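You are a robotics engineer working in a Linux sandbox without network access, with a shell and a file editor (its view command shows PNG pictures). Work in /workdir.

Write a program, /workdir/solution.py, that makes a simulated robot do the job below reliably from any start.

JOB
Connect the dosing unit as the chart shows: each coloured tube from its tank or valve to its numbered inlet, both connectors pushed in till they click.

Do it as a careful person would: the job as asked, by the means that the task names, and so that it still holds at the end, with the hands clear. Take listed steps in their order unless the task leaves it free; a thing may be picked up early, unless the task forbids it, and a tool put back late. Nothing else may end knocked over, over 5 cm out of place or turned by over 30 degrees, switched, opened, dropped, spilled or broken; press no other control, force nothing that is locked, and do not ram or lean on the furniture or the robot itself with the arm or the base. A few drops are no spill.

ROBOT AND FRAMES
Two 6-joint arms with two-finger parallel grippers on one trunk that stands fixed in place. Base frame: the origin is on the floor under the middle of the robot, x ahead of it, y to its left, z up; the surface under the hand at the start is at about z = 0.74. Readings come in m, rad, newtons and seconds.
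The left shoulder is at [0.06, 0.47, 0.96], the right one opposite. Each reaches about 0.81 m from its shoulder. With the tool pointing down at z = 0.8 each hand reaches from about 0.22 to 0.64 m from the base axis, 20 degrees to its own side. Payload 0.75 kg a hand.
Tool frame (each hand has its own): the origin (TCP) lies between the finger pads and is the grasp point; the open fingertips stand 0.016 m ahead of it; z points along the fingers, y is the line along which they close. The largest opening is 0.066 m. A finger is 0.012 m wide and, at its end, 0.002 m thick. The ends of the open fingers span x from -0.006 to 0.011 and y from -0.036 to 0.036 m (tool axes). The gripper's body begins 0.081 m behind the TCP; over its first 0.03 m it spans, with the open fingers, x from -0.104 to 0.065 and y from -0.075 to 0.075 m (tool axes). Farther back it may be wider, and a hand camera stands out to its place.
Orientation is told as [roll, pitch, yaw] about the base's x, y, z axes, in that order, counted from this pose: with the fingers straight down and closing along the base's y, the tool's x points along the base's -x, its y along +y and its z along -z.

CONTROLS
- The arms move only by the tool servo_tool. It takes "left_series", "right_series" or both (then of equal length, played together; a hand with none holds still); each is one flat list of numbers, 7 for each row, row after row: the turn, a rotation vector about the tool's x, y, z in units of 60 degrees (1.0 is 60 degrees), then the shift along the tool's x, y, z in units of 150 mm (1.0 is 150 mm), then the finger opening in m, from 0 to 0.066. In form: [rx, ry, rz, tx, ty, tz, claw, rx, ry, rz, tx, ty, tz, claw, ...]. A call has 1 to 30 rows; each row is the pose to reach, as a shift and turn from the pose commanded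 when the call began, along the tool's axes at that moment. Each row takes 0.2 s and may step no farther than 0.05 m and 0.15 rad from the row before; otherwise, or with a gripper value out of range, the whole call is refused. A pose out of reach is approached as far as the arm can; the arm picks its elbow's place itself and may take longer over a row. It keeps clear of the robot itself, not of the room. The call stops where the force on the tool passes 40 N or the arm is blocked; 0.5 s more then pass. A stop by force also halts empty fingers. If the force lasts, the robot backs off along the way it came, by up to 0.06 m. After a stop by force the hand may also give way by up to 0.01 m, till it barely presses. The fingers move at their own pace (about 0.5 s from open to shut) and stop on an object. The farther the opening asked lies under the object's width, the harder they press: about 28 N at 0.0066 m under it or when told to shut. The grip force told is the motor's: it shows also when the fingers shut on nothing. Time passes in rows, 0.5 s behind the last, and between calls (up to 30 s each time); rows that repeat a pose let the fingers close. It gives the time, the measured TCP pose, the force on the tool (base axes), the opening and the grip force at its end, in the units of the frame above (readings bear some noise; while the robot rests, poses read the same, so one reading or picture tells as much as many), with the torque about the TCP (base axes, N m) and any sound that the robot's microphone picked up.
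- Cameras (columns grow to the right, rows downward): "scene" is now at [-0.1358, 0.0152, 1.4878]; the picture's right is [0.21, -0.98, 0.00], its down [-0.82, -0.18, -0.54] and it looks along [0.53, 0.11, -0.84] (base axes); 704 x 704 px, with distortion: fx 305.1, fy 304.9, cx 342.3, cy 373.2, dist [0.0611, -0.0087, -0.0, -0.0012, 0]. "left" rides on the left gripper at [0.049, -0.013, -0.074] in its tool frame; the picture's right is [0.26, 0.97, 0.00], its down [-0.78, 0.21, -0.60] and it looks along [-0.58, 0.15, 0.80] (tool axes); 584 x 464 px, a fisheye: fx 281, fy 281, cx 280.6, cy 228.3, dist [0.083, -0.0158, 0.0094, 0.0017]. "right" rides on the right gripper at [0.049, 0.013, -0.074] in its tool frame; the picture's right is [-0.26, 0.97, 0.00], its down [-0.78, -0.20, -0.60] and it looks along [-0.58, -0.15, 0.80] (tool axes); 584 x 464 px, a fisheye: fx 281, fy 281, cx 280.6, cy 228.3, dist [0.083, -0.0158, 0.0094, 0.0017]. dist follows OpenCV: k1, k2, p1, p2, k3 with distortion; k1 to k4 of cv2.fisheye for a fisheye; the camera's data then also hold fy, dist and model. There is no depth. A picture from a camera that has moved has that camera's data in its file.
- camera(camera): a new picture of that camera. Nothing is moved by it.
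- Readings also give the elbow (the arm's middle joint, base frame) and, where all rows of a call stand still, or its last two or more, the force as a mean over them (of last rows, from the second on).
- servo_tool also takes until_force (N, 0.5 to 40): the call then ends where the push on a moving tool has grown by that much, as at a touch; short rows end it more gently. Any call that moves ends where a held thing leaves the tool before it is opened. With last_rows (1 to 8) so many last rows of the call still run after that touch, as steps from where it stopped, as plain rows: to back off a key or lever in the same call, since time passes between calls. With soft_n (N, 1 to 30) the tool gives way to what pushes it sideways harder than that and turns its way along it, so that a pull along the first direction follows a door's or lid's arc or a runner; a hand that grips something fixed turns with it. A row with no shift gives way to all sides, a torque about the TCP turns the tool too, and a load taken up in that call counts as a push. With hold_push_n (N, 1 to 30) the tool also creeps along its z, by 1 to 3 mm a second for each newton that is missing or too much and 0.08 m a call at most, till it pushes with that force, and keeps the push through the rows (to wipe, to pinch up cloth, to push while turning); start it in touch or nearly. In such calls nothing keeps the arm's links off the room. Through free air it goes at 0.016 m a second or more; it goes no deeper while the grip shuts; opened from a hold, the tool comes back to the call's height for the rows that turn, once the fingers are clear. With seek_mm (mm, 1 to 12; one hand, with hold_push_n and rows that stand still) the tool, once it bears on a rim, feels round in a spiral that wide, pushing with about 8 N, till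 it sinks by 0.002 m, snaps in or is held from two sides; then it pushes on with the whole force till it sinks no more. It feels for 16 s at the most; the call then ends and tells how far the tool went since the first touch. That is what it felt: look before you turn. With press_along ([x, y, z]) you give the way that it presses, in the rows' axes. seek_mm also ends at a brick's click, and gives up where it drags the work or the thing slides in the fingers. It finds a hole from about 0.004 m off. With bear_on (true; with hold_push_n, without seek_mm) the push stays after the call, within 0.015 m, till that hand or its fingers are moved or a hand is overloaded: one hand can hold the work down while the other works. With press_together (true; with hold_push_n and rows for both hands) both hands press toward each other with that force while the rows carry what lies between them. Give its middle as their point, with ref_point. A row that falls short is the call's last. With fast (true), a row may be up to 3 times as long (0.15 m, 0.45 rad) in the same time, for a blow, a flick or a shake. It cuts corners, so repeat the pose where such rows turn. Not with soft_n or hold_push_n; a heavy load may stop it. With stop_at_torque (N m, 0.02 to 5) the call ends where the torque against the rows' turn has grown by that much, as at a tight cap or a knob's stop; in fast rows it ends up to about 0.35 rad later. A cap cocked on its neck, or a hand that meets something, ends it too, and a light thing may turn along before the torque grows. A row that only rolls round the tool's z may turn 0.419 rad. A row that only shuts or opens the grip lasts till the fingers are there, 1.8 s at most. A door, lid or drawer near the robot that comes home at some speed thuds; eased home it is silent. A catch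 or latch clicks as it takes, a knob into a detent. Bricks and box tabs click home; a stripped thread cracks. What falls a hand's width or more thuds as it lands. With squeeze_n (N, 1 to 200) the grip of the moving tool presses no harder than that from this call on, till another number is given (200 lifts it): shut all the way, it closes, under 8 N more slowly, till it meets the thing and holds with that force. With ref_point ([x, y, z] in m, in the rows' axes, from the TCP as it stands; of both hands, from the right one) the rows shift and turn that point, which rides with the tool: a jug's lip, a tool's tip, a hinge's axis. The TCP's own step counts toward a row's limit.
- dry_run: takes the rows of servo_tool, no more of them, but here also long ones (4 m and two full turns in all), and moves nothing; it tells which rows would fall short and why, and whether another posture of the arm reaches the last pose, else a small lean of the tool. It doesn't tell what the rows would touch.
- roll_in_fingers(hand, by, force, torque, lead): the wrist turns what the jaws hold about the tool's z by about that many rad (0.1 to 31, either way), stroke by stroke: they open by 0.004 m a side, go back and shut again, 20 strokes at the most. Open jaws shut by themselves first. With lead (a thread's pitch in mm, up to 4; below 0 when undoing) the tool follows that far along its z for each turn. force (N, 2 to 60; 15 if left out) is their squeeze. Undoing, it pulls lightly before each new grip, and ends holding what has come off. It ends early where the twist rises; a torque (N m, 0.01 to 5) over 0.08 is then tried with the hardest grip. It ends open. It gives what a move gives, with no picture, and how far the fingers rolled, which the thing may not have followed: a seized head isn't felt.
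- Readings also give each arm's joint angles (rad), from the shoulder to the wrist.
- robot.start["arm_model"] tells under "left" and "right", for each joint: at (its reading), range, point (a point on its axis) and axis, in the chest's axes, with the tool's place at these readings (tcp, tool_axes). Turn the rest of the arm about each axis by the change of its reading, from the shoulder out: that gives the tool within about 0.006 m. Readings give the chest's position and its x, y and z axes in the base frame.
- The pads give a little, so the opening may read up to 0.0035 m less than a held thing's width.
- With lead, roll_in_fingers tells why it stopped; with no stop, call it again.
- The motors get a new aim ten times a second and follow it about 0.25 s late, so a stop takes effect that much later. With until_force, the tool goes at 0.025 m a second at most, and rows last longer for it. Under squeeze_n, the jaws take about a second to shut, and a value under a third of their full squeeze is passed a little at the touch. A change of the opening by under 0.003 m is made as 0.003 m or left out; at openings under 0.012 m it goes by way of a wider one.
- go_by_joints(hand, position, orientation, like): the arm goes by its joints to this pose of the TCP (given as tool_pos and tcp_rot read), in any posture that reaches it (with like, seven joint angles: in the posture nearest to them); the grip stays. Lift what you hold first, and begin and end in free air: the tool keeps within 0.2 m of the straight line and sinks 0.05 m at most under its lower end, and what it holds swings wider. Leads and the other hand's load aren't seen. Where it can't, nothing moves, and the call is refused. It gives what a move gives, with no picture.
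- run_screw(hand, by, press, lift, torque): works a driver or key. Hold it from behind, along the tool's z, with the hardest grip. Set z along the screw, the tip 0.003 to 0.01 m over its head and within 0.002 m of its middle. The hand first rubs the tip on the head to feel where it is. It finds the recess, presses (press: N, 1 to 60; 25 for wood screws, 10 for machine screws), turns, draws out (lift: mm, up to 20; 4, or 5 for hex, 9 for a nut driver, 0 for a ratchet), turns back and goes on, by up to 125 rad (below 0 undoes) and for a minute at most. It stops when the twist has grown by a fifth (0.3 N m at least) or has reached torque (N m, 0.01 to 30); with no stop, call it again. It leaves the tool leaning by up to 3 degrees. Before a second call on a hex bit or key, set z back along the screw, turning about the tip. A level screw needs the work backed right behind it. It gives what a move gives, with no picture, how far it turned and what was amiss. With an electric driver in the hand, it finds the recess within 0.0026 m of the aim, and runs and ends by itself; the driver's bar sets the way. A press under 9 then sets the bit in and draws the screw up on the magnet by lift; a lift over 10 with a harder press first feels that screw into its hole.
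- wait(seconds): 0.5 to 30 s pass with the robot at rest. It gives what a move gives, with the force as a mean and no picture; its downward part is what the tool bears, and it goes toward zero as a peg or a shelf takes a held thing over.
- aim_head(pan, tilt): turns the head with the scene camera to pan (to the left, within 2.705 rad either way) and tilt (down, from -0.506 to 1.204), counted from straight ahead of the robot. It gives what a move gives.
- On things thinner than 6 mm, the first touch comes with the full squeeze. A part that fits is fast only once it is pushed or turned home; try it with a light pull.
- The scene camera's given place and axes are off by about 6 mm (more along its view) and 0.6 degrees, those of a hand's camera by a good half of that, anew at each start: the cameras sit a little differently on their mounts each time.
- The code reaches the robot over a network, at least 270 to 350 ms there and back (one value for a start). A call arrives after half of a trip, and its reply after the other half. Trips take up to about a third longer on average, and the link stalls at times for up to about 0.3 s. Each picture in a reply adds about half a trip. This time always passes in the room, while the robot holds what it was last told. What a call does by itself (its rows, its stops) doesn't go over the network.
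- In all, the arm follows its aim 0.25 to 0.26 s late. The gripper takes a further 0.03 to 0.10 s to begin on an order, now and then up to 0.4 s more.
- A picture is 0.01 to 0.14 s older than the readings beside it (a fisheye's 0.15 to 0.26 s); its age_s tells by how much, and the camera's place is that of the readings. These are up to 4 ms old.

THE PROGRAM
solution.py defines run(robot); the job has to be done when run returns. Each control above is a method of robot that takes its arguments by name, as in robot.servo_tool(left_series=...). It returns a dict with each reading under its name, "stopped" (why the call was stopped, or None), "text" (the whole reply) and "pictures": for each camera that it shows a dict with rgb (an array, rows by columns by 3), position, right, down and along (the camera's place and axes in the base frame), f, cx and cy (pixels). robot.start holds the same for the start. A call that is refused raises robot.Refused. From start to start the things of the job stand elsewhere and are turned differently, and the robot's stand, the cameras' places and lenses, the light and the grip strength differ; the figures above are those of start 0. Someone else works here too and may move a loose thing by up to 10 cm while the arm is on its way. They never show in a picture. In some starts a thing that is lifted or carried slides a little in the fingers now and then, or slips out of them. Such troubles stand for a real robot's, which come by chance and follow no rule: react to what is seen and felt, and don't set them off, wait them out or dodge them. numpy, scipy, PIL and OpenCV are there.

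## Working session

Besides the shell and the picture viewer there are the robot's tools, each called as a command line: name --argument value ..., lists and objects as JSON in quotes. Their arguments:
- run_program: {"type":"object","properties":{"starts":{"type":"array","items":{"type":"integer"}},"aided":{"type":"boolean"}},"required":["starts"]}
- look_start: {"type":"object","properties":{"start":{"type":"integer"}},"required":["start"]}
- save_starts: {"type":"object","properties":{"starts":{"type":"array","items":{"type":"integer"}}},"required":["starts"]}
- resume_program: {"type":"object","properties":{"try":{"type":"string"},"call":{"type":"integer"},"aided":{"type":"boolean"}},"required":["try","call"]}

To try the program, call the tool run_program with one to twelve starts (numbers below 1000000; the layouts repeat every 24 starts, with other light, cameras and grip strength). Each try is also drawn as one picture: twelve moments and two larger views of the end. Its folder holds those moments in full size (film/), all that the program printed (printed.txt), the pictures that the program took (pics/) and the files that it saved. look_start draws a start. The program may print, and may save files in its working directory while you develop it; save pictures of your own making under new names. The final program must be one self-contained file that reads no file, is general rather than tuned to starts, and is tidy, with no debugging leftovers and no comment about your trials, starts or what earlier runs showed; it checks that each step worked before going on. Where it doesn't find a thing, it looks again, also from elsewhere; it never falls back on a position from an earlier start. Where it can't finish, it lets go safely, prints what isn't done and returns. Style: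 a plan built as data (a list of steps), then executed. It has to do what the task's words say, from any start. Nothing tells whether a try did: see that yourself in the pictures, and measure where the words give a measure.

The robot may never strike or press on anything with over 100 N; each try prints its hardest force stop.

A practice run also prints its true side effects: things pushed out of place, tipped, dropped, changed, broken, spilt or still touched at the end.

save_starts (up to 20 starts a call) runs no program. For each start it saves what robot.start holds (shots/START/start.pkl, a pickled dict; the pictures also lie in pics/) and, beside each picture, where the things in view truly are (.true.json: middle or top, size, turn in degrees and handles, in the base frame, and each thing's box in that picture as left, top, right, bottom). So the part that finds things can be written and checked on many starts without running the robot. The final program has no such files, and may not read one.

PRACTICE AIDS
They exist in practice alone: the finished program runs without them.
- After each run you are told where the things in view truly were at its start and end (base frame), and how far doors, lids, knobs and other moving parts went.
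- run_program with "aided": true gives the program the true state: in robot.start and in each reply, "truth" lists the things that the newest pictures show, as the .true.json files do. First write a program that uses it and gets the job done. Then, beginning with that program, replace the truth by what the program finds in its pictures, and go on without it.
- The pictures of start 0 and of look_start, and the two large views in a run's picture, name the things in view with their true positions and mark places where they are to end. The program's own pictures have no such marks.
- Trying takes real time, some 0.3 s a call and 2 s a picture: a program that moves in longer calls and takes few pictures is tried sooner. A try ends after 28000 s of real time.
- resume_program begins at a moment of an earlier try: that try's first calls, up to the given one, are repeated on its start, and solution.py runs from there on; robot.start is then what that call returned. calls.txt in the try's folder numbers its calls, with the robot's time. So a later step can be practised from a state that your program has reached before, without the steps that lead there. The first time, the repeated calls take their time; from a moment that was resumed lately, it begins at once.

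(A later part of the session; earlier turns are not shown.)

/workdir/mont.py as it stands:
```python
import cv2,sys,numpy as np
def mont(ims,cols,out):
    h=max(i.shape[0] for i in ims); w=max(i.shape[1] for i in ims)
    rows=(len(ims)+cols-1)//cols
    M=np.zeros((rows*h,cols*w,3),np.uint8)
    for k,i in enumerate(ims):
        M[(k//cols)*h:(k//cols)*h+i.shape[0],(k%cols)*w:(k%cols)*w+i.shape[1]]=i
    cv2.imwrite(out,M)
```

View /workdir/v/a.png

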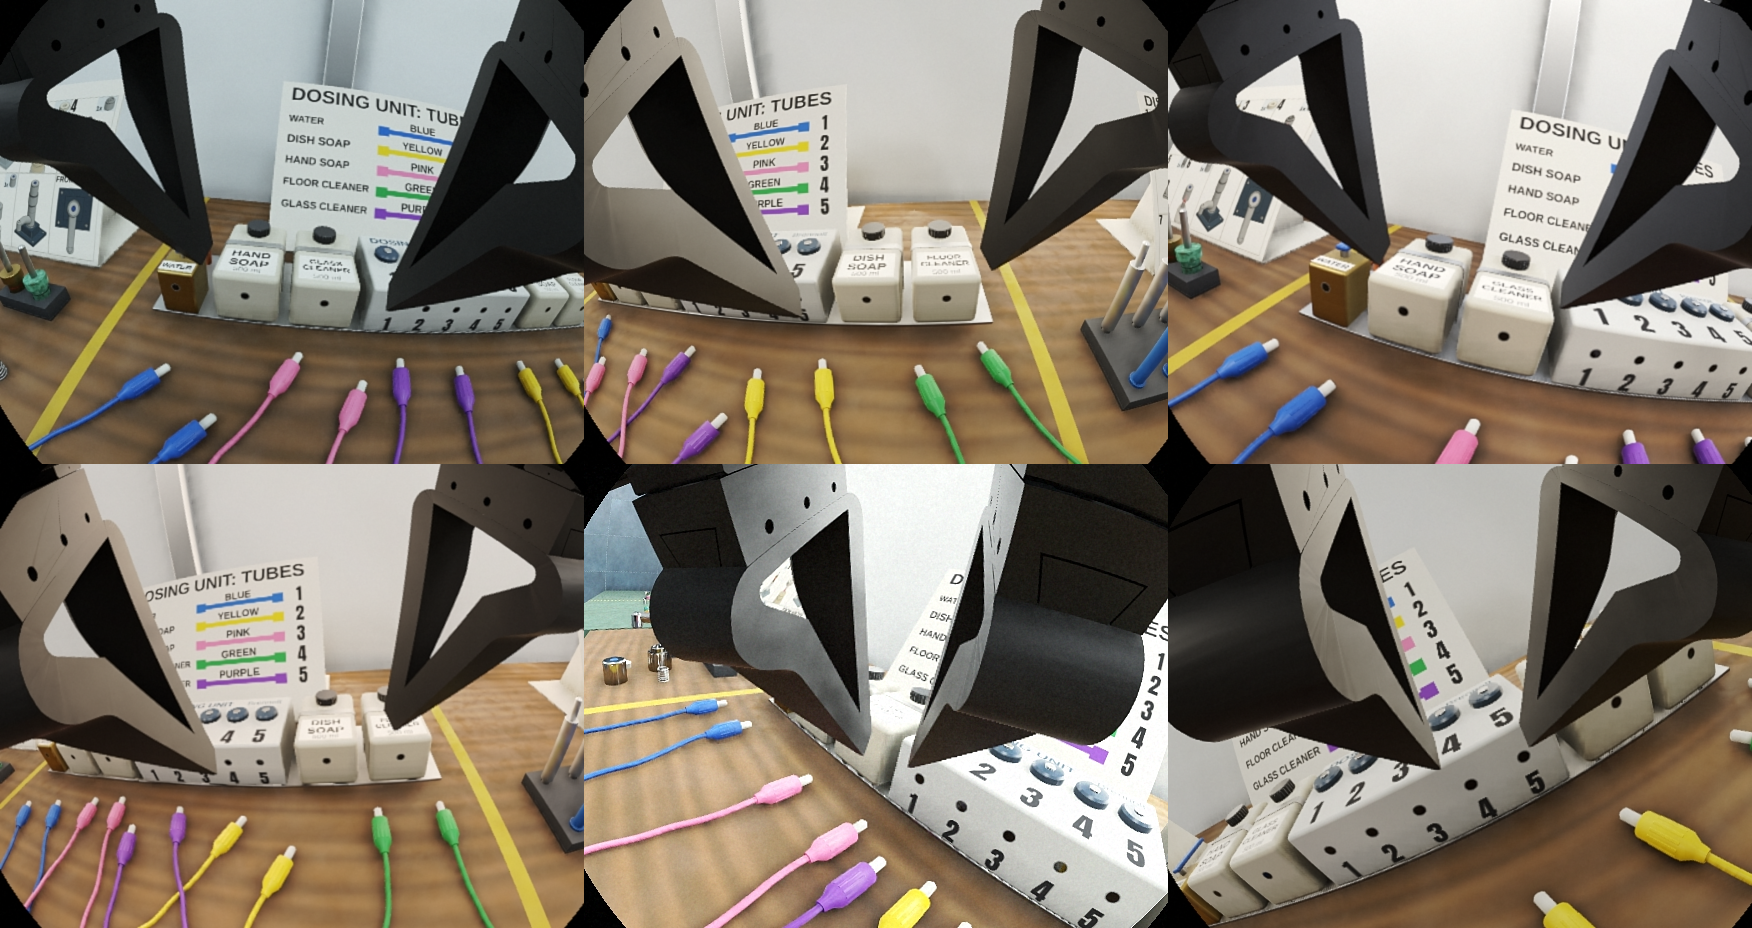

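```bash
cd /workdir && ls && cat src/motion.py
```

```text
an.py
an2.py
ba0.pkl
ba0.py
exp1.py
exp2.py
exp3.py
exp4.py
kin0.py
mont.py
pics
runs
shots
solution.py
src
start0
tri.py
v
vis0.py
# ---------------------------------------------------------------- geometry and arms

X, Y, Z = np.eye(3)
FINGERS_DOWN = np.diag([-1.0, 1.0, -1.0])
JOINTS = [0, 1, 3, 4, 5, 6]
STIFFNESS = np.array([58.0, 270.0, 270.0, 70.0, 130.0, 30.0])     # N m / rad


def unit(v):
    return v / (np.linalg.norm(v, axis=-1, keepdims=True) + 1e-12)


def turn(rotvec):
    return Rotation.from_rotvec(rotvec).as_matrix()


def rotvec(matrix):
    return Rotation.from_matrix(matrix).as_rotvec()


def attitude(heading, pitch, lean=0.0):
    """Tool axes: fingers pitched forward, leaned about the heading, then headed (degrees)."""
    h, p, l = np.radians([heading, pitch, lean])
    return turn(Z * h) @ turn(X * l) @ turn(-Y * p) @ FINGERS_DOWN


class Kinematics:
    def __init__(self, model, chest, chest_axes):
        self.zero = np.array(model["at"])[JOINTS]
        self.limits = np.array(model["range"])[JOINTS]
        self.points = np.array(model["point"])[JOINTS] @ chest_axes + chest
        self.axes = unit(np.array(model["axis"])[JOINTS] @ chest_axes)
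        self.tcp = np.array(model["tcp"]) @ chest_axes + chest
        self.tool = Rotation.from_matrix((np.array(model["tool_axes"]) @ chest_axes).T).as_matrix()

    def forward(self, q):
        """TCP position, tool axes and Jacobian at these joint angles."""
        rot, shift, axes, points = np.eye(3), np.zeros(3), [], []
        for step, point, axis in zip(turn(self.axes * (q - self.zero)[:, None]), self.points, self.axes):
            axes.append(rot @ axis)
            points.append(rot @ point + shift)
            shift = shift + rot @ (point - step @ point)
            rot = rot @ step
        pos, axes = rot @ self.tcp + shift, np.array(axes)
        return pos, rot @ self.tool, np.vstack([np.cross(axes, pos - np.array(points)).T, axes.T])

    def inverse(self, pos, rot, q):
        """Joint angles near q for this pose, or None."""
        for _ in range(40):
            p, r, jac = self.forward(q)
            miss = np.r_[pos - p, rotvec(rot @ r.T)]
            if np.abs(miss).max() < 2e-5:
                return q
            dq = np.linalg.solve(jac.T @ jac + 1e-5 * np.eye(6), jac.T @ miss)
            q = q + dq * min(1.0, 0.35 / np.abs(dq).max())
        return None
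```

```bash
cd /workdir && cat exp4.py && cat vis0.py && cat ba0.py && cat solution.py
```

```text
import numpy as np, pickle
from scipy.spatial.transform import Rotation
# ---------------------------------------------------------------- geometry and arms

X, Y, Z = np.eye(3)
FINGERS_DOWN = np.diag([-1.0, 1.0, -1.0])
JOINTS = [0, 1, 3, 4, 5, 6]
STIFFNESS = np.array([58.0, 270.0, 270.0, 70.0, 130.0, 30.0])     # N m / rad


def unit(v):
    return v / (np.linalg.norm(v, axis=-1, keepdims=True) + 1e-12)


def turn(rotvec):
    return Rotation.from_rotvec(rotvec).as_matrix()


def rotvec(matrix):
    return Rotation.from_matrix(matrix).as_rotvec()


def attitude(heading, pitch, lean=0.0):
    """Tool axes: fingers pitched forward, leaned about the heading, then headed (degrees)."""
    h, p, l = np.radians([heading, pitch, lean])
    return turn(Z * h) @ turn(X * l) @ turn(-Y * p) @ FINGERS_DOWN


class Kinematics:
    def __init__(self, model, chest, chest_axes):
        self.zero = np.array(model["at"])[JOINTS]
        self.limits = np.array(model["range"])[JOINTS]
        self.points = np.array(model["point"])[JOINTS] @ chest_axes + chest
        self.axes = unit(np.array(model["axis"])[JOINTS] @ chest_axes)
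        self.tcp = np.array(model["tcp"]) @ chest_axes + chest
        self.tool = Rotation.from_matrix((np.array(model["tool_axes"]) @ chest_axes).T).as_matrix()

    def forward(self, q):
        """TCP position, tool axes and Jacobian at these joint angles."""
        rot, shift, axes, points = np.eye(3), np.zeros(3), [], []
        for step, point, axis in zip(turn(self.axes * (q - self.zero)[:, None]), self.points, self.axes):
            axes.append(rot @ axis)
            points.append(rot @ point + shift)
            shift = shift + rot @ (point - step @ point)
            rot = rot @ step
        pos, axes = rot @ self.tcp + shift, np.array(axes)
        return pos, rot @ self.tool, np.vstack([np.cross(axes, pos - np.array(points)).T, axes.T])

    def inverse(self, pos, rot, q):
        """Joint angles near q for this pose, or None."""
        for _ in range(40):
            p, r, jac = self.forward(q)
            miss = np.r_[pos - p, rotvec(rot @ r.T)]
            if np.abs(miss).max() < 2e-5:
                return q
            dq = np.linalg.solve(jac.T @ jac + 1e-5 * np.eye(6), jac.T @ miss)
            q = q + dq * min(1.0, 0.35 / np.abs(dq).max())
        return None

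LOG=[]
class Arm:
    def __init__(s,robot,side):
        s.robot=robot;s.side=side;st=robot.start
        s.kin=Kinematics(st['arm_model'][side],np.array(st['chest position']),np.array(st['chest axes']))
        s.read(st);s.cmd=(s.pos,s.rot);s.w=.066
        s.lag=np.array([[2.5,8,9,4,4,3],[-2.5,-19,-8,-4,-4,-3]])*1e-3
    def read(s,o):
        s.pos=np.array(o[s.side+'_tool_pos']);s.rot=Rotation.from_euler('xyz',o[s.side+'_tcp_rot']).as_matrix()@FINGERS_DOWN
        s.q=s.kin.inverse(s.pos,s.rot,np.array(o[s.side+'_joint angles'])[JOINTS])
        s.force=np.array(o.get(s.side+'_mean force',o[s.side+'_wrist_force']))
    def send(s,poses,w=None,**kw):
        s.w=s.w if w is None else w;p0,R0=s.cmd;rows=[]
        for p,R in poses: rows+=[*(rotvec(R0.T@R)/np.radians(60)),*(R0.T@(p-p0)/.15),s.w]
        o=s.robot.servo_tool(**{s.side+'_series':[float(x) for x in rows]},**kw);s.read(o)
        s.cmd=(s.pos,s.rot) if o['stopped'] else poses[-1]
        o['cmd']=(s.side,)+tuple(s.cmd);LOG.append(o)
        for k in o:
            if k.startswith(('stopped in','heard')) or 'reach' in k: print('  !!',k,o[k])
        return o
    def go(s,p,R=None,w=None,step=.04,hold=0,**kw):
        p0,R0=s.cmd;R=R0 if R is None else R;d=np.array(p)-p0;rv=rotvec(R@R0.T)
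        n=int(max(1,np.ceil(np.linalg.norm(d)/step),np.ceil(np.linalg.norm(rv)/.13)))
        return s.send([(p0+d*k/n,turn(rv*k/n)@R0) for k in list(range(1,n+1))+[n]*hold],w,**kw)
    def fine(s,p,R,**kw):
        q0=s.q;qd=s.kin.inverse(p,R,q0);dq=qd-q0
        qc=qd+np.where(dq>0,s.lag[0],s.lag[1])*np.clip(np.abs(dq)/.002,0,1)
        o=s.go(*s.kin.forward(qc)[:2],**kw)
        for j in range(6):
            if abs(s.q[j]-q0[j])>.004 and j<3: k=0 if s.q[j]>q0[j] else 1;s.lag[k,j]+=.6*(qc[j]-s.q[j]-s.lag[k,j])
        print('   miss',(s.pos-p)*1e3,'dq',dq*1e3,'e',(qc-s.q)*1e3)
        return o
def run(robot):
    np.set_printoptions(precision=1,suppress=True,linewidth=200)
    LOG.append(robot.start)
    A={k:Arm(robot,k) for k in('left','right')}
    for k,sg in(('left',1),('right',-1)):
        o=robot.go_by_joints(hand=k,position=[.3,.42*sg,.95],orientation=[0,0,0]);A[k].read(o);A[k].cmd=(np.array([.3,.42*sg,.95]),FINGERS_DOWN)
        print([l for l in o['text'].split('\n') if not l.startswith(('left_','right_','chest','head'))],o[k+'_tool_pos'],o[k+'_tcp_rot'])
    def conn(c,col,near):
        o=robot.camera(camera=c);LOG.append(o)
        t=min((x for x in o['truth'] if x['name']==col+' connector'),key=lambda x:np.linalg.norm(np.array(x['centre'])-near))
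        print('   truth',t['centre'],t['yaw']+90,t['tilt']);return t
    E={'left':(turn(np.radians([-1.8,1,2.7])),np.array([2.3,5.9,-4.9])*1e-3),'right':(turn(np.radians([-3.2,-2.5,5])),np.array([-1.5,5,3])*1e-3)}
    for side,col,near,hy,P,lean in [('left','purple',.067,.005,22,-15),('right','purple',-.005,-.037,22,10),('left','pink',.12,.089,15,-10)]:
        L=A[side];D,d=E[side];H=np.array([.5257,hy,.7858])
        t=conn('scene',col,[.45,near,.75]);C=np.array(t['centre']);yaw=t['yaw']+90
        a=turn(Z*np.radians(yaw))@X
        G=C-a*.007+[0,0,.009]-d;RG=D.T@attitude(yaw,P)
        L.go(G+[0,0,.06],RG,w=.036);conn(side,col,C)
        L.fine(G+[0,0,.015],RG);conn(side,col,C);L.fine(G,RG,step=.005);conn(side,col,C)
        L.go(L.cmd[0],w=0,hold=3)
        L.go(L.cmd[0]+[-.01,0,.05]);conn(side,col,C)
        RI=D.T@attitude(0,P,lean)
        L.go(H-[.029+.045,0,0]+[-.007,0,.009]-d,RI)
        t=conn(side,col,H);RI=turn(-Z*np.radians(t['yaw']+90))@L.rot
        for gap in (.03,.02,.011,.004):
            L.fine(L.pos+D.T@(H-[.029+gap,0,0]-t['centre']),RI,step=.005);t=conn(side,col,H)
        L.fine(L.pos+D.T@(H-[.026,0,0]-t['centre']),RI,step=.003);conn(side,col,H)
        u=D.T@X
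        for f in (5,10,13,16,19,22,25,28):
            q0=L.kin.inverse(L.pos+u*.002,RI,L.q);e=L.kin.forward(q0)[2].T@np.r_[u*f,0,0,0]/STIFFNESS
            o=L.go(*L.kin.forward(q0+e)[:2],step=.01,hold=2)
            print(f,'F',L.force,o[side+'_moment'],'e',e*1e3,'off',np.linalg.norm(L.cmd[0]-L.pos)*1e3);conn(side,col,H)
            if o['stopped'] or 'heard' in o: break
        L.go(L.pos,L.rot,step=.02)
        L.go(L.cmd[0],w=.028,hold=2)
        L.go(L.cmd[0]+[-.02,0,.06]);conn(side,col,H)
        L.go([0.3,0.42*(1 if side=='left' else -1),0.95],attitude(0,0))
    conn('scene',col,H)
    pickle.dump(LOG,open('log.pkl','wb'))
import numpy as np, cv2, pickle
from scipy.spatial.transform import Rotation as Rot
from scipy.optimize import least_squares
from scipy import ndimage as ndi
class Cam:
    def __init__(s,p):
        s.rgb=p['rgb'];s.pos=np.array(p['position'],float)
        M=np.array([p['right'],p['down'],p['along']],float).T
        u,_,v=np.linalg.svd(M);s.R=u@v
        s.f=np.array([p['f'],p.get('fy',p['f'])]);s.c=np.array([p['cx'],p['cy']]);s.k=np.array(p['dist'],float);s.fish=p.get('model')=='fisheye'
        s.img=s.rgb.astype(np.float32)
    def pc(s,X):
        X=np.asarray(X,float)
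        if s.fish:
            r=np.hypot(X[...,0],X[...,1])+1e-12;t=np.arctan2(r,X[...,2]);t2=t*t;k=s.k
            td=t*(1+t2*(k[0]+t2*(k[1]+t2*(k[2]+t2*k[3]))))
            return X[...,:2]*(td/r)[...,None]*s.f+s.c
        x=X[...,0]/X[...,2];y=X[...,1]/X[...,2];r2=x*x+y*y;k=s.k
        g=1+r2*(k[0]+r2*(k[1]+r2*k[4]))
        return np.stack([x*g+2*k[2]*x*y+k[3]*(r2+2*x*x),y*g+k[2]*(r2+2*y*y)+2*k[3]*x*y],-1)*s.f+s.c
    def proj(s,X): return s.pc((np.asarray(X)-s.pos)@s.R)
    def rayc(s,uv):
        q=(np.asarray(uv,float)-s.c)/s.f
        if s.fish:
            td=np.linalg.norm(q,axis=-1)+1e-12;t=td.copy();k=s.k
            for _ in range(12):
                t2=t*t;t=td/(1+t2*(k[0]+t2*(k[1]+t2*(k[2]+t2*k[3]))))
            return np.concatenate([q*(np.sin(t)/td)[...,None],np.cos(t)[...,None]],-1)
        x=q.copy()
        for _ in range(15):
            X=np.concatenate([x,np.ones_like(x[...,:1])],-1);x=x+q-(s.pc(X)-s.c)/s.f
        X=np.concatenate([x,np.ones_like(x[...,:1])],-1)
        return X/np.linalg.norm(X,axis=-1,keepdims=True)
    def ray(s,uv): return s.rayc(uv)@s.R.T
    def sample(s,uv):
        uv=uv.astype(np.float32)
        return cv2.remap(s.img,uv[...,0],uv[...,1],cv2.INTER_LINEAR,borderMode=cv2.BORDER_REPLICATE)
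# profile knots (s,r), rear to tip
PROF=np.array([[-29,4.2],[-25,4.2],[-15,8.0],[14,8.0],[14.01,3.6],[28,3.6],[29,3.0]])*1e-3
def outline(eye,C,a,prof):
    """param of silhouette points: (knot coordinate, phi, is_rim)"""
    out=[]
    e1=(C-eye)-a*((C-eye)@a);rho=np.linalg.norm(e1);e1/=rho;e2=np.cross(a,e1)
    for i in range(len(prof)-1):
        ds=prof[i+1,0]-prof[i,0]
        if ds<5e-4: continue
        sl=(prof[i+1,1]-prof[i,1])/ds;n=max(1,int(ds/0.0015))
        for t in (np.arange(n)+.5)/n:
            s,r=prof[i]*(1-t)+prof[i+1]*t
            cs=(sl*(a@(C-eye)+s)-r)/rho
            if abs(cs)<1:
                for sg in(-1,1): out.append((i+t,sg*np.arccos(cs),0))
    for i in range(len(prof)):
        n=int(prof[i,1]*2*np.pi/0.0012)
        out+=[(i,ph,1) for ph in np.arange(n)/n*2*np.pi]
    o=np.array(out)
    P=pts(eye,C,a,prof,o)
    d=P-eye;L=np.linalg.norm(d,axis=1);d/=L[:,None]
    off=np.concatenate([-np.geomspace(.06,2e-4,40),np.geomspace(2e-4,.06,40)])
    Q=P[:,None]+d[:,None]*off[None,:,None]-C
    s=Q@a;rr=np.linalg.norm(Q-s[...,None]*a,axis=-1)
    ins=np.minimum(np.interp(s,prof[:,0],prof[:,1])-rr,np.minimum(s-prof[0,0],prof[-1,0]-s))>2e-5
    body=o[:,0]<3.5
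    insb=ins&(s<prof[3,0])
    keep=np.where(body,~insb.any(1)&~(ins&(off<0)).any(1),~ins.any(1))
    return o[keep]
def pts(eye,C,a,prof,o):
    e1=(C-eye)-a*((C-eye)@a);e1/=np.linalg.norm(e1);e2=np.cross(a,e1)
    k=np.arange(len(prof));s=np.interp(o[:,0],k,prof[:,0]);r=np.interp(o[:,0],k,prof[:,1])
    return C+s[:,None]*a+r[:,None]*(np.cos(o[:,1])[:,None]*e1+np.sin(o[:,1])[:,None]*e2)
def normals(cam,C,a,prof,o):
    uv=cam.proj(pts(cam.pos,C,a,prof,o))
    o2=o.copy();o2[:,0]+=1e-3*(1-o[:,2]);o2[:,1]+=1e-3*o[:,2]
    t=cam.proj(pts(cam.pos,C,a,prof,o2))-uv;n=np.stack([t[:,1],-t[:,0]],1);n/=np.linalg.norm(n,axis=1,keepdims=True)+1e-12
    s=np.interp(o[:,0],np.arange(len(prof)),prof[:,0])
    n*=np.sign(((uv-cam.proj(C+s[:,None]*a))*n).sum(1))[:,None]
    return uv,n
def edges(cam,uv,n,rng):
    t=np.arange(-rng-2,rng+2.01,.5)
    S=cam.sample(uv[:,None]+n[:,None]*t[None,:,None])
    L=np.log(S+12);ch=L-L.mean(-1,keepdims=True)*0.75
    g=np.linalg.norm(ndi.gaussian_filter1d(ch,1.5,axis=1,order=1),axis=-1)
    j=g[:,4:-4].argmax(1)+4;i=np.arange(len(uv))
    idx=np.clip(j[:,None]+np.arange(-4,5),0,len(t)-1);W=S[i[:,None],idx]
    d=W[:,0]-W[:,-1];fr=((W-W[:,-1:])*d[:,None]).sum(-1)/((d*d).sum(-1)[:,None]+1e-6)
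    pos=t[j]-2+0.5*(fr.sum(1)-.5)
    ok=(np.linalg.norm(d,axis=1)>25)&(uv[:,0]>6)&(uv[:,1]>6)&(uv[:,0]<cam.img.shape[1]-7)&(uv[:,1]<cam.img.shape[0]-7)&(W.max(-1).min(1)>55)
    return uv+n*pos[:,None],ok
from vis0 import *
from mont import mont
L=pickle.load(open('runs/003_start0/log.pkl','rb'))
import json
T=[x for x in json.load(open('shots/0/pics/000_scene.true.json'))['things'] if 'connector' in x['name']]
CON=[(x['name'].split()[0],np.array(x['centre'])+[0,0,.0003],np.array([np.cos(np.radians(x['yaw']+90)),np.sin(np.radians(x['yaw']+90)),0])) for x in T]
cams=[Cam(p) for o in L for c,p in o['pictures'].items() if c!='scene']
HUE=dict(blue=106,pink=168,purple=140,yellow=26,green=68)
def masks(cam):
    h=cv2.cvtColor(cv2.GaussianBlur(cam.rgb,(0,0),1),cv2.COLOR_RGB2HSV).astype(int)
    return {k:((np.abs((h[...,0]-v+90)%180-90)<(5 if k=='yellow' else 12))&(h[...,1]>(140 if k=='yellow' else 60))&(h[...,2]>80)).astype(np.float32) for k,v in HUE.items()}
from scipy.optimize import minimize
def coarse(cam):
    m=masks(cam);m={k:ndi.distance_transform_edt(v)-ndi.distance_transform_edt(1-v).clip(0,25)*.5 for k,v in m.items()}
    p0,R0=cam.pos.copy(),cam.R.copy()
    def f(x):
        cam.pos=p0+x[:3]*.01;cam.R=Rot.from_rotvec(x[3:]*.05).as_matrix()@R0
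        sc=0
        for c,C,a in CON:
            uv=cam.proj(C+np.linspace(-.018,.008,6)[:,None]*a)
            sc+=ndi.map_coordinates(m[c],uv.T[::-1],order=1,mode='nearest').sum()
        return -sc+(x**2).sum()*3
    best=min((minimize(f,np.r_[0,0,0,np.random.randn(3)*.7],method='Powell') for _ in range(4)),key=lambda r:r.fun)
    f(best.x)
def fit(cam,prof,rngs):
    for rng in rngs:
        obs=[]
        for c,C,a in CON:
            o=outline(cam.pos,C,a,prof);o=o[~((o[:,0]==0)&(np.abs(np.sin(o[:,1]))<.8))]
            uv,n=normals(cam,C,a,prof,o);e,ok=edges(cam,uv,n,rng)
            if ok.mean()>.5: obs.append((C,a,o[ok],n[ok],e[ok],CON.index((c,C,a)) if 0 else [i for i,q in enumerate(CON) if q[1] is C][0]))
        p0,R0=cam.pos.copy(),cam.R.copy()
        def f(x):
            cam.pos=p0+x[:3];cam.R=Rot.from_rotvec(x[3:]).as_matrix()@R0
            return np.concatenate([((cam.proj(pts(cam.pos,C,a,prof,o))-e)*n).sum(1) for C,a,o,n,e,_ in obs])
        r=least_squares(f,np.zeros(6),loss='cauchy',f_scale=max(.5,rng/5),x_scale=[.001]*3+[.01]*3);res=f(r.x)
    return obs,np.median(np.abs(res))
if __name__=='__main__':
    nom=[(c.pos.copy(),c.R.copy()) for c in cams]
    prof=PROF.copy()
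    for c in cams: coarse(c);fit(c,prof,[10,8,6,4,3])
    for it in range(4):
        O=[fit(c,prof,[3,2])[0] for c in cams]
        P0=[(c.pos.copy(),c.R.copy()) for c in cams];pr0=prof.copy();C0=list(CON)
        TR=np.array([x['centre'] for x in T])
        def f(x):
            global prof
            prof=pr0.copy();prof[:6,0]+=x[[0,1,2,3,3,4]];prof[6,0]+=x[5];prof[:,1]+=x[[6,7,8,8,9,9,10]]
            for i,(c,C,a) in enumerate(C0):
                y=x[11+3*i:14+3*i];CON[i]=(c,C+[y[0],y[1],0],Rot.from_rotvec([0,0,y[2]]).apply(a))
            r=[(np.array([q[1] for q in CON])-TR)[:,:2].ravel()/0.0003*.5,[(prof[0,0]+prof[6,0])/1e-4]]
            for k,(cam,obs) in enumerate(zip(cams,O)):
                y=x[41+6*k:47+6*k];cam.pos=P0[k][0]+y[:3];cam.R=Rot.from_rotvec(y[3:]).as_matrix()@P0[k][1]
                r+=[((cam.proj(pts(cam.pos,CON[i][1],CON[i][2],prof,o))-e)*n).sum(1) for _,_,o,n,e,i in obs]
            return np.concatenate(r)
        r=least_squares(f,np.zeros(41+6*len(cams)),loss='cauchy',f_scale=.5,x_scale=1e-3,max_nfev=8);res=f(r.x)
        print(np.round(prof*1e3,2).tolist(),np.median(np.abs(res)))
    ims=[]
    for c,(p,R) in zip(cams,nom):
        obs,m=fit(c,prof,[2])
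        print(np.round((c.pos-p)*1e3,1),np.round(np.degrees(Rot.from_matrix(c.R@R.T).as_rotvec()),1),round(m,2),len(obs))
        im=c.rgb[...,::-1].copy()
        for C,a,o,n,e,_ in obs:
            for q in c.proj(pts(c.pos,C,a,prof,o)): im[int(q[1]+.5),int(q[0]+.5)]=(0,0,255)
        ims.append(cv2.rotate(im,cv2.ROTATE_180)[230:])
    mont(ims,3,'v/a.png');pickle.dump((cams,prof,CON),open('ba0.pkl','wb'))
import numpy as np, pickle
from scipy.spatial.transform import Rotation
# ---------------------------------------------------------------- geometry and arms

X, Y, Z = np.eye(3)
FINGERS_DOWN = np.diag([-1.0, 1.0, -1.0])
JOINTS = [0, 1, 3, 4, 5, 6]
STIFFNESS = np.array([58.0, 270.0, 270.0, 70.0, 130.0, 30.0])     # N m / rad


def unit(v):
    return v / (np.linalg.norm(v, axis=-1, keepdims=True) + 1e-12)


def turn(rotvec):
    return Rotation.from_rotvec(rotvec).as_matrix()


def rotvec(matrix):
    return Rotation.from_matrix(matrix).as_rotvec()


def attitude(heading, pitch, lean=0.0):
    """Tool axes: fingers pitched forward, leaned about the heading, then headed (degrees)."""
    h, p, l = np.radians([heading, pitch, lean])
    return turn(Z * h) @ turn(X * l) @ turn(-Y * p) @ FINGERS_DOWN


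class Kinematics:
    def __init__(self, model, chest, chest_axes):
        self.zero = np.array(model["at"])[JOINTS]
        self.limits = np.array(model["range"])[JOINTS]
        self.points = np.array(model["point"])[JOINTS] @ chest_axes + chest
        self.axes = unit(np.array(model["axis"])[JOINTS] @ chest_axes)
        self.tcp = np.array(model["tcp"]) @ chest_axes + chest
        self.tool = Rotation.from_matrix((np.array(model["tool_axes"]) @ chest_axes).T).as_matrix()

    def forward(self, q):
        """TCP position, tool axes and Jacobian at these joint angles."""
        rot, shift, axes, points = np.eye(3), np.zeros(3), [], []
        for step, point, axis in zip(turn(self.axes * (q - self.zero)[:, None]), self.points, self.axes):
            axes.append(rot @ axis)
            points.append(rot @ point + shift)
            shift = shift + rot @ (point - step @ point)
            rot = rot @ step
        pos, axes = rot @ self.tcp + shift, np.array(axes)
        return pos, rot @ self.tool, np.vstack([np.cross(axes, pos - np.array(points)).T, axes.T])

    def inverse(self, pos, rot, q):
        """Joint angles near q for this pose, or None."""
        for _ in range(40):
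            p, r, jac = self.forward(q)
            miss = np.r_[pos - p, rotvec(rot @ r.T)]
            if np.abs(miss).max() < 2e-5:
                return q
            dq = np.linalg.solve(jac.T @ jac + 1e-5 * np.eye(6), jac.T @ miss)
            q = q + dq * min(1.0, 0.35 / np.abs(dq).max())
        return None

LOG=[]
class Arm:
    def __init__(s,robot,side):
        s.robot=robot;s.side=side;st=robot.start
        s.kin=Kinematics(st['arm_model'][side],np.array(st['chest position']),np.array(st['chest axes']))
        s.read(st);s.cmd=(s.pos,s.rot);s.w=.066
        s.lag=np.array([[2.5,8,9,4,4,3],[-2.5,-19,-8,-4,-4,-3]])*1e-3
    def read(s,o):
        s.pos=np.array(o[s.side+'_tool_pos']);s.rot=Rotation.from_euler('xyz',o[s.side+'_tcp_rot']).as_matrix()@FINGERS_DOWN
        s.q=s.kin.inverse(s.pos,s.rot,np.array(o[s.side+'_joint angles'])[JOINTS])
        s.force=np.array(o.get(s.side+'_mean force',o[s.side+'_wrist_force']))
    def send(s,poses,w=None,**kw):
        s.w=s.w if w is None else w;p0,R0=s.cmd;rows=[]
        for p,R in poses: rows+=[*(rotvec(R0.T@R)/np.radians(60)),*(R0.T@(p-p0)/.15),s.w]
        o=s.robot.servo_tool(**{s.side+'_series':[float(x) for x in rows]},**kw);s.read(o)
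        s.cmd=(s.pos,s.rot) if o['stopped'] else poses[-1]
        o['cmd']=(s.side,)+tuple(s.cmd);LOG.append(o)
        for k in o:
            if k.startswith(('stopped in','heard')) or 'reach' in k: print('  !!',k,o[k])
        return o
    def go(s,p,R=None,w=None,step=.04,hold=0,**kw):
        p0,R0=s.cmd;R=R0 if R is None else R;d=np.array(p)-p0;rv=rotvec(R@R0.T)
        n=int(max(1,np.ceil(np.linalg.norm(d)/step),np.ceil(np.linalg.norm(rv)/.13)))
        return s.send([(p0+d*k/n,turn(rv*k/n)@R0) for k in list(range(1,n+1))+[n]*hold],w,**kw)
    def fine(s,p,R,**kw):
        q0=s.q;qd=s.kin.inverse(p,R,q0);dq=qd-q0
        qc=qd+np.where(dq>0,s.lag[0],s.lag[1])*np.clip(np.abs(dq)/.002,0,1)
        o=s.go(*s.kin.forward(qc)[:2],**kw)
        for j in range(6):
            if abs(s.q[j]-q0[j])>.004 and j<3: k=0 if s.q[j]>q0[j] else 1;s.lag[k,j]+=.6*(qc[j]-s.q[j]-s.lag[k,j])
        print('   miss',(s.pos-p)*1e3,'dq',dq*1e3,'e',(qc-s.q)*1e3)
        return o

def run(robot):
    LOG.append(robot.start)
    A={k:Arm(robot,k) for k in('left','right')}
    for k,sg in(('left',1),('right',-1)):
        o=robot.go_by_joints(hand=k,position=[.33,.27*sg,.96],orientation=[0,-.4,0]);A[k].read(o);A[k].cmd=(A[k].pos,A[k].rot)
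    def pic(k):
        o=robot.camera(camera=k)
        if k!='scene':o['pose']=(k,A[k].pos,A[k].rot,A[k].q,A[k].w)
        LOG.append(o)
    robot.aim_head(pan=0,tilt=.85);pic('scene')
    for k,sg in(('left',1),('right',-1)):
        L=A[k]
        for p,h,P,l,w in [([.37,.2,.95],-15,25,0,.066),([.42,.10,.89],0,35,0,.066),([.43,.06,.86],0,35,-20,.03),([.42,.1,.88],30,35,0,.016),([.42,.25,.88],-40,30,0,.03),([.44,.25,.87],0,25,0,.066),([.35,.27,.96],-20,25,0,.066)]:
            L.go(np.array(p)*[1,sg,1],attitude(h*sg,P,l*sg),w=w,hold=1);pic(k)
    pickle.dump(LOG,open('log.pkl','wb'))
```

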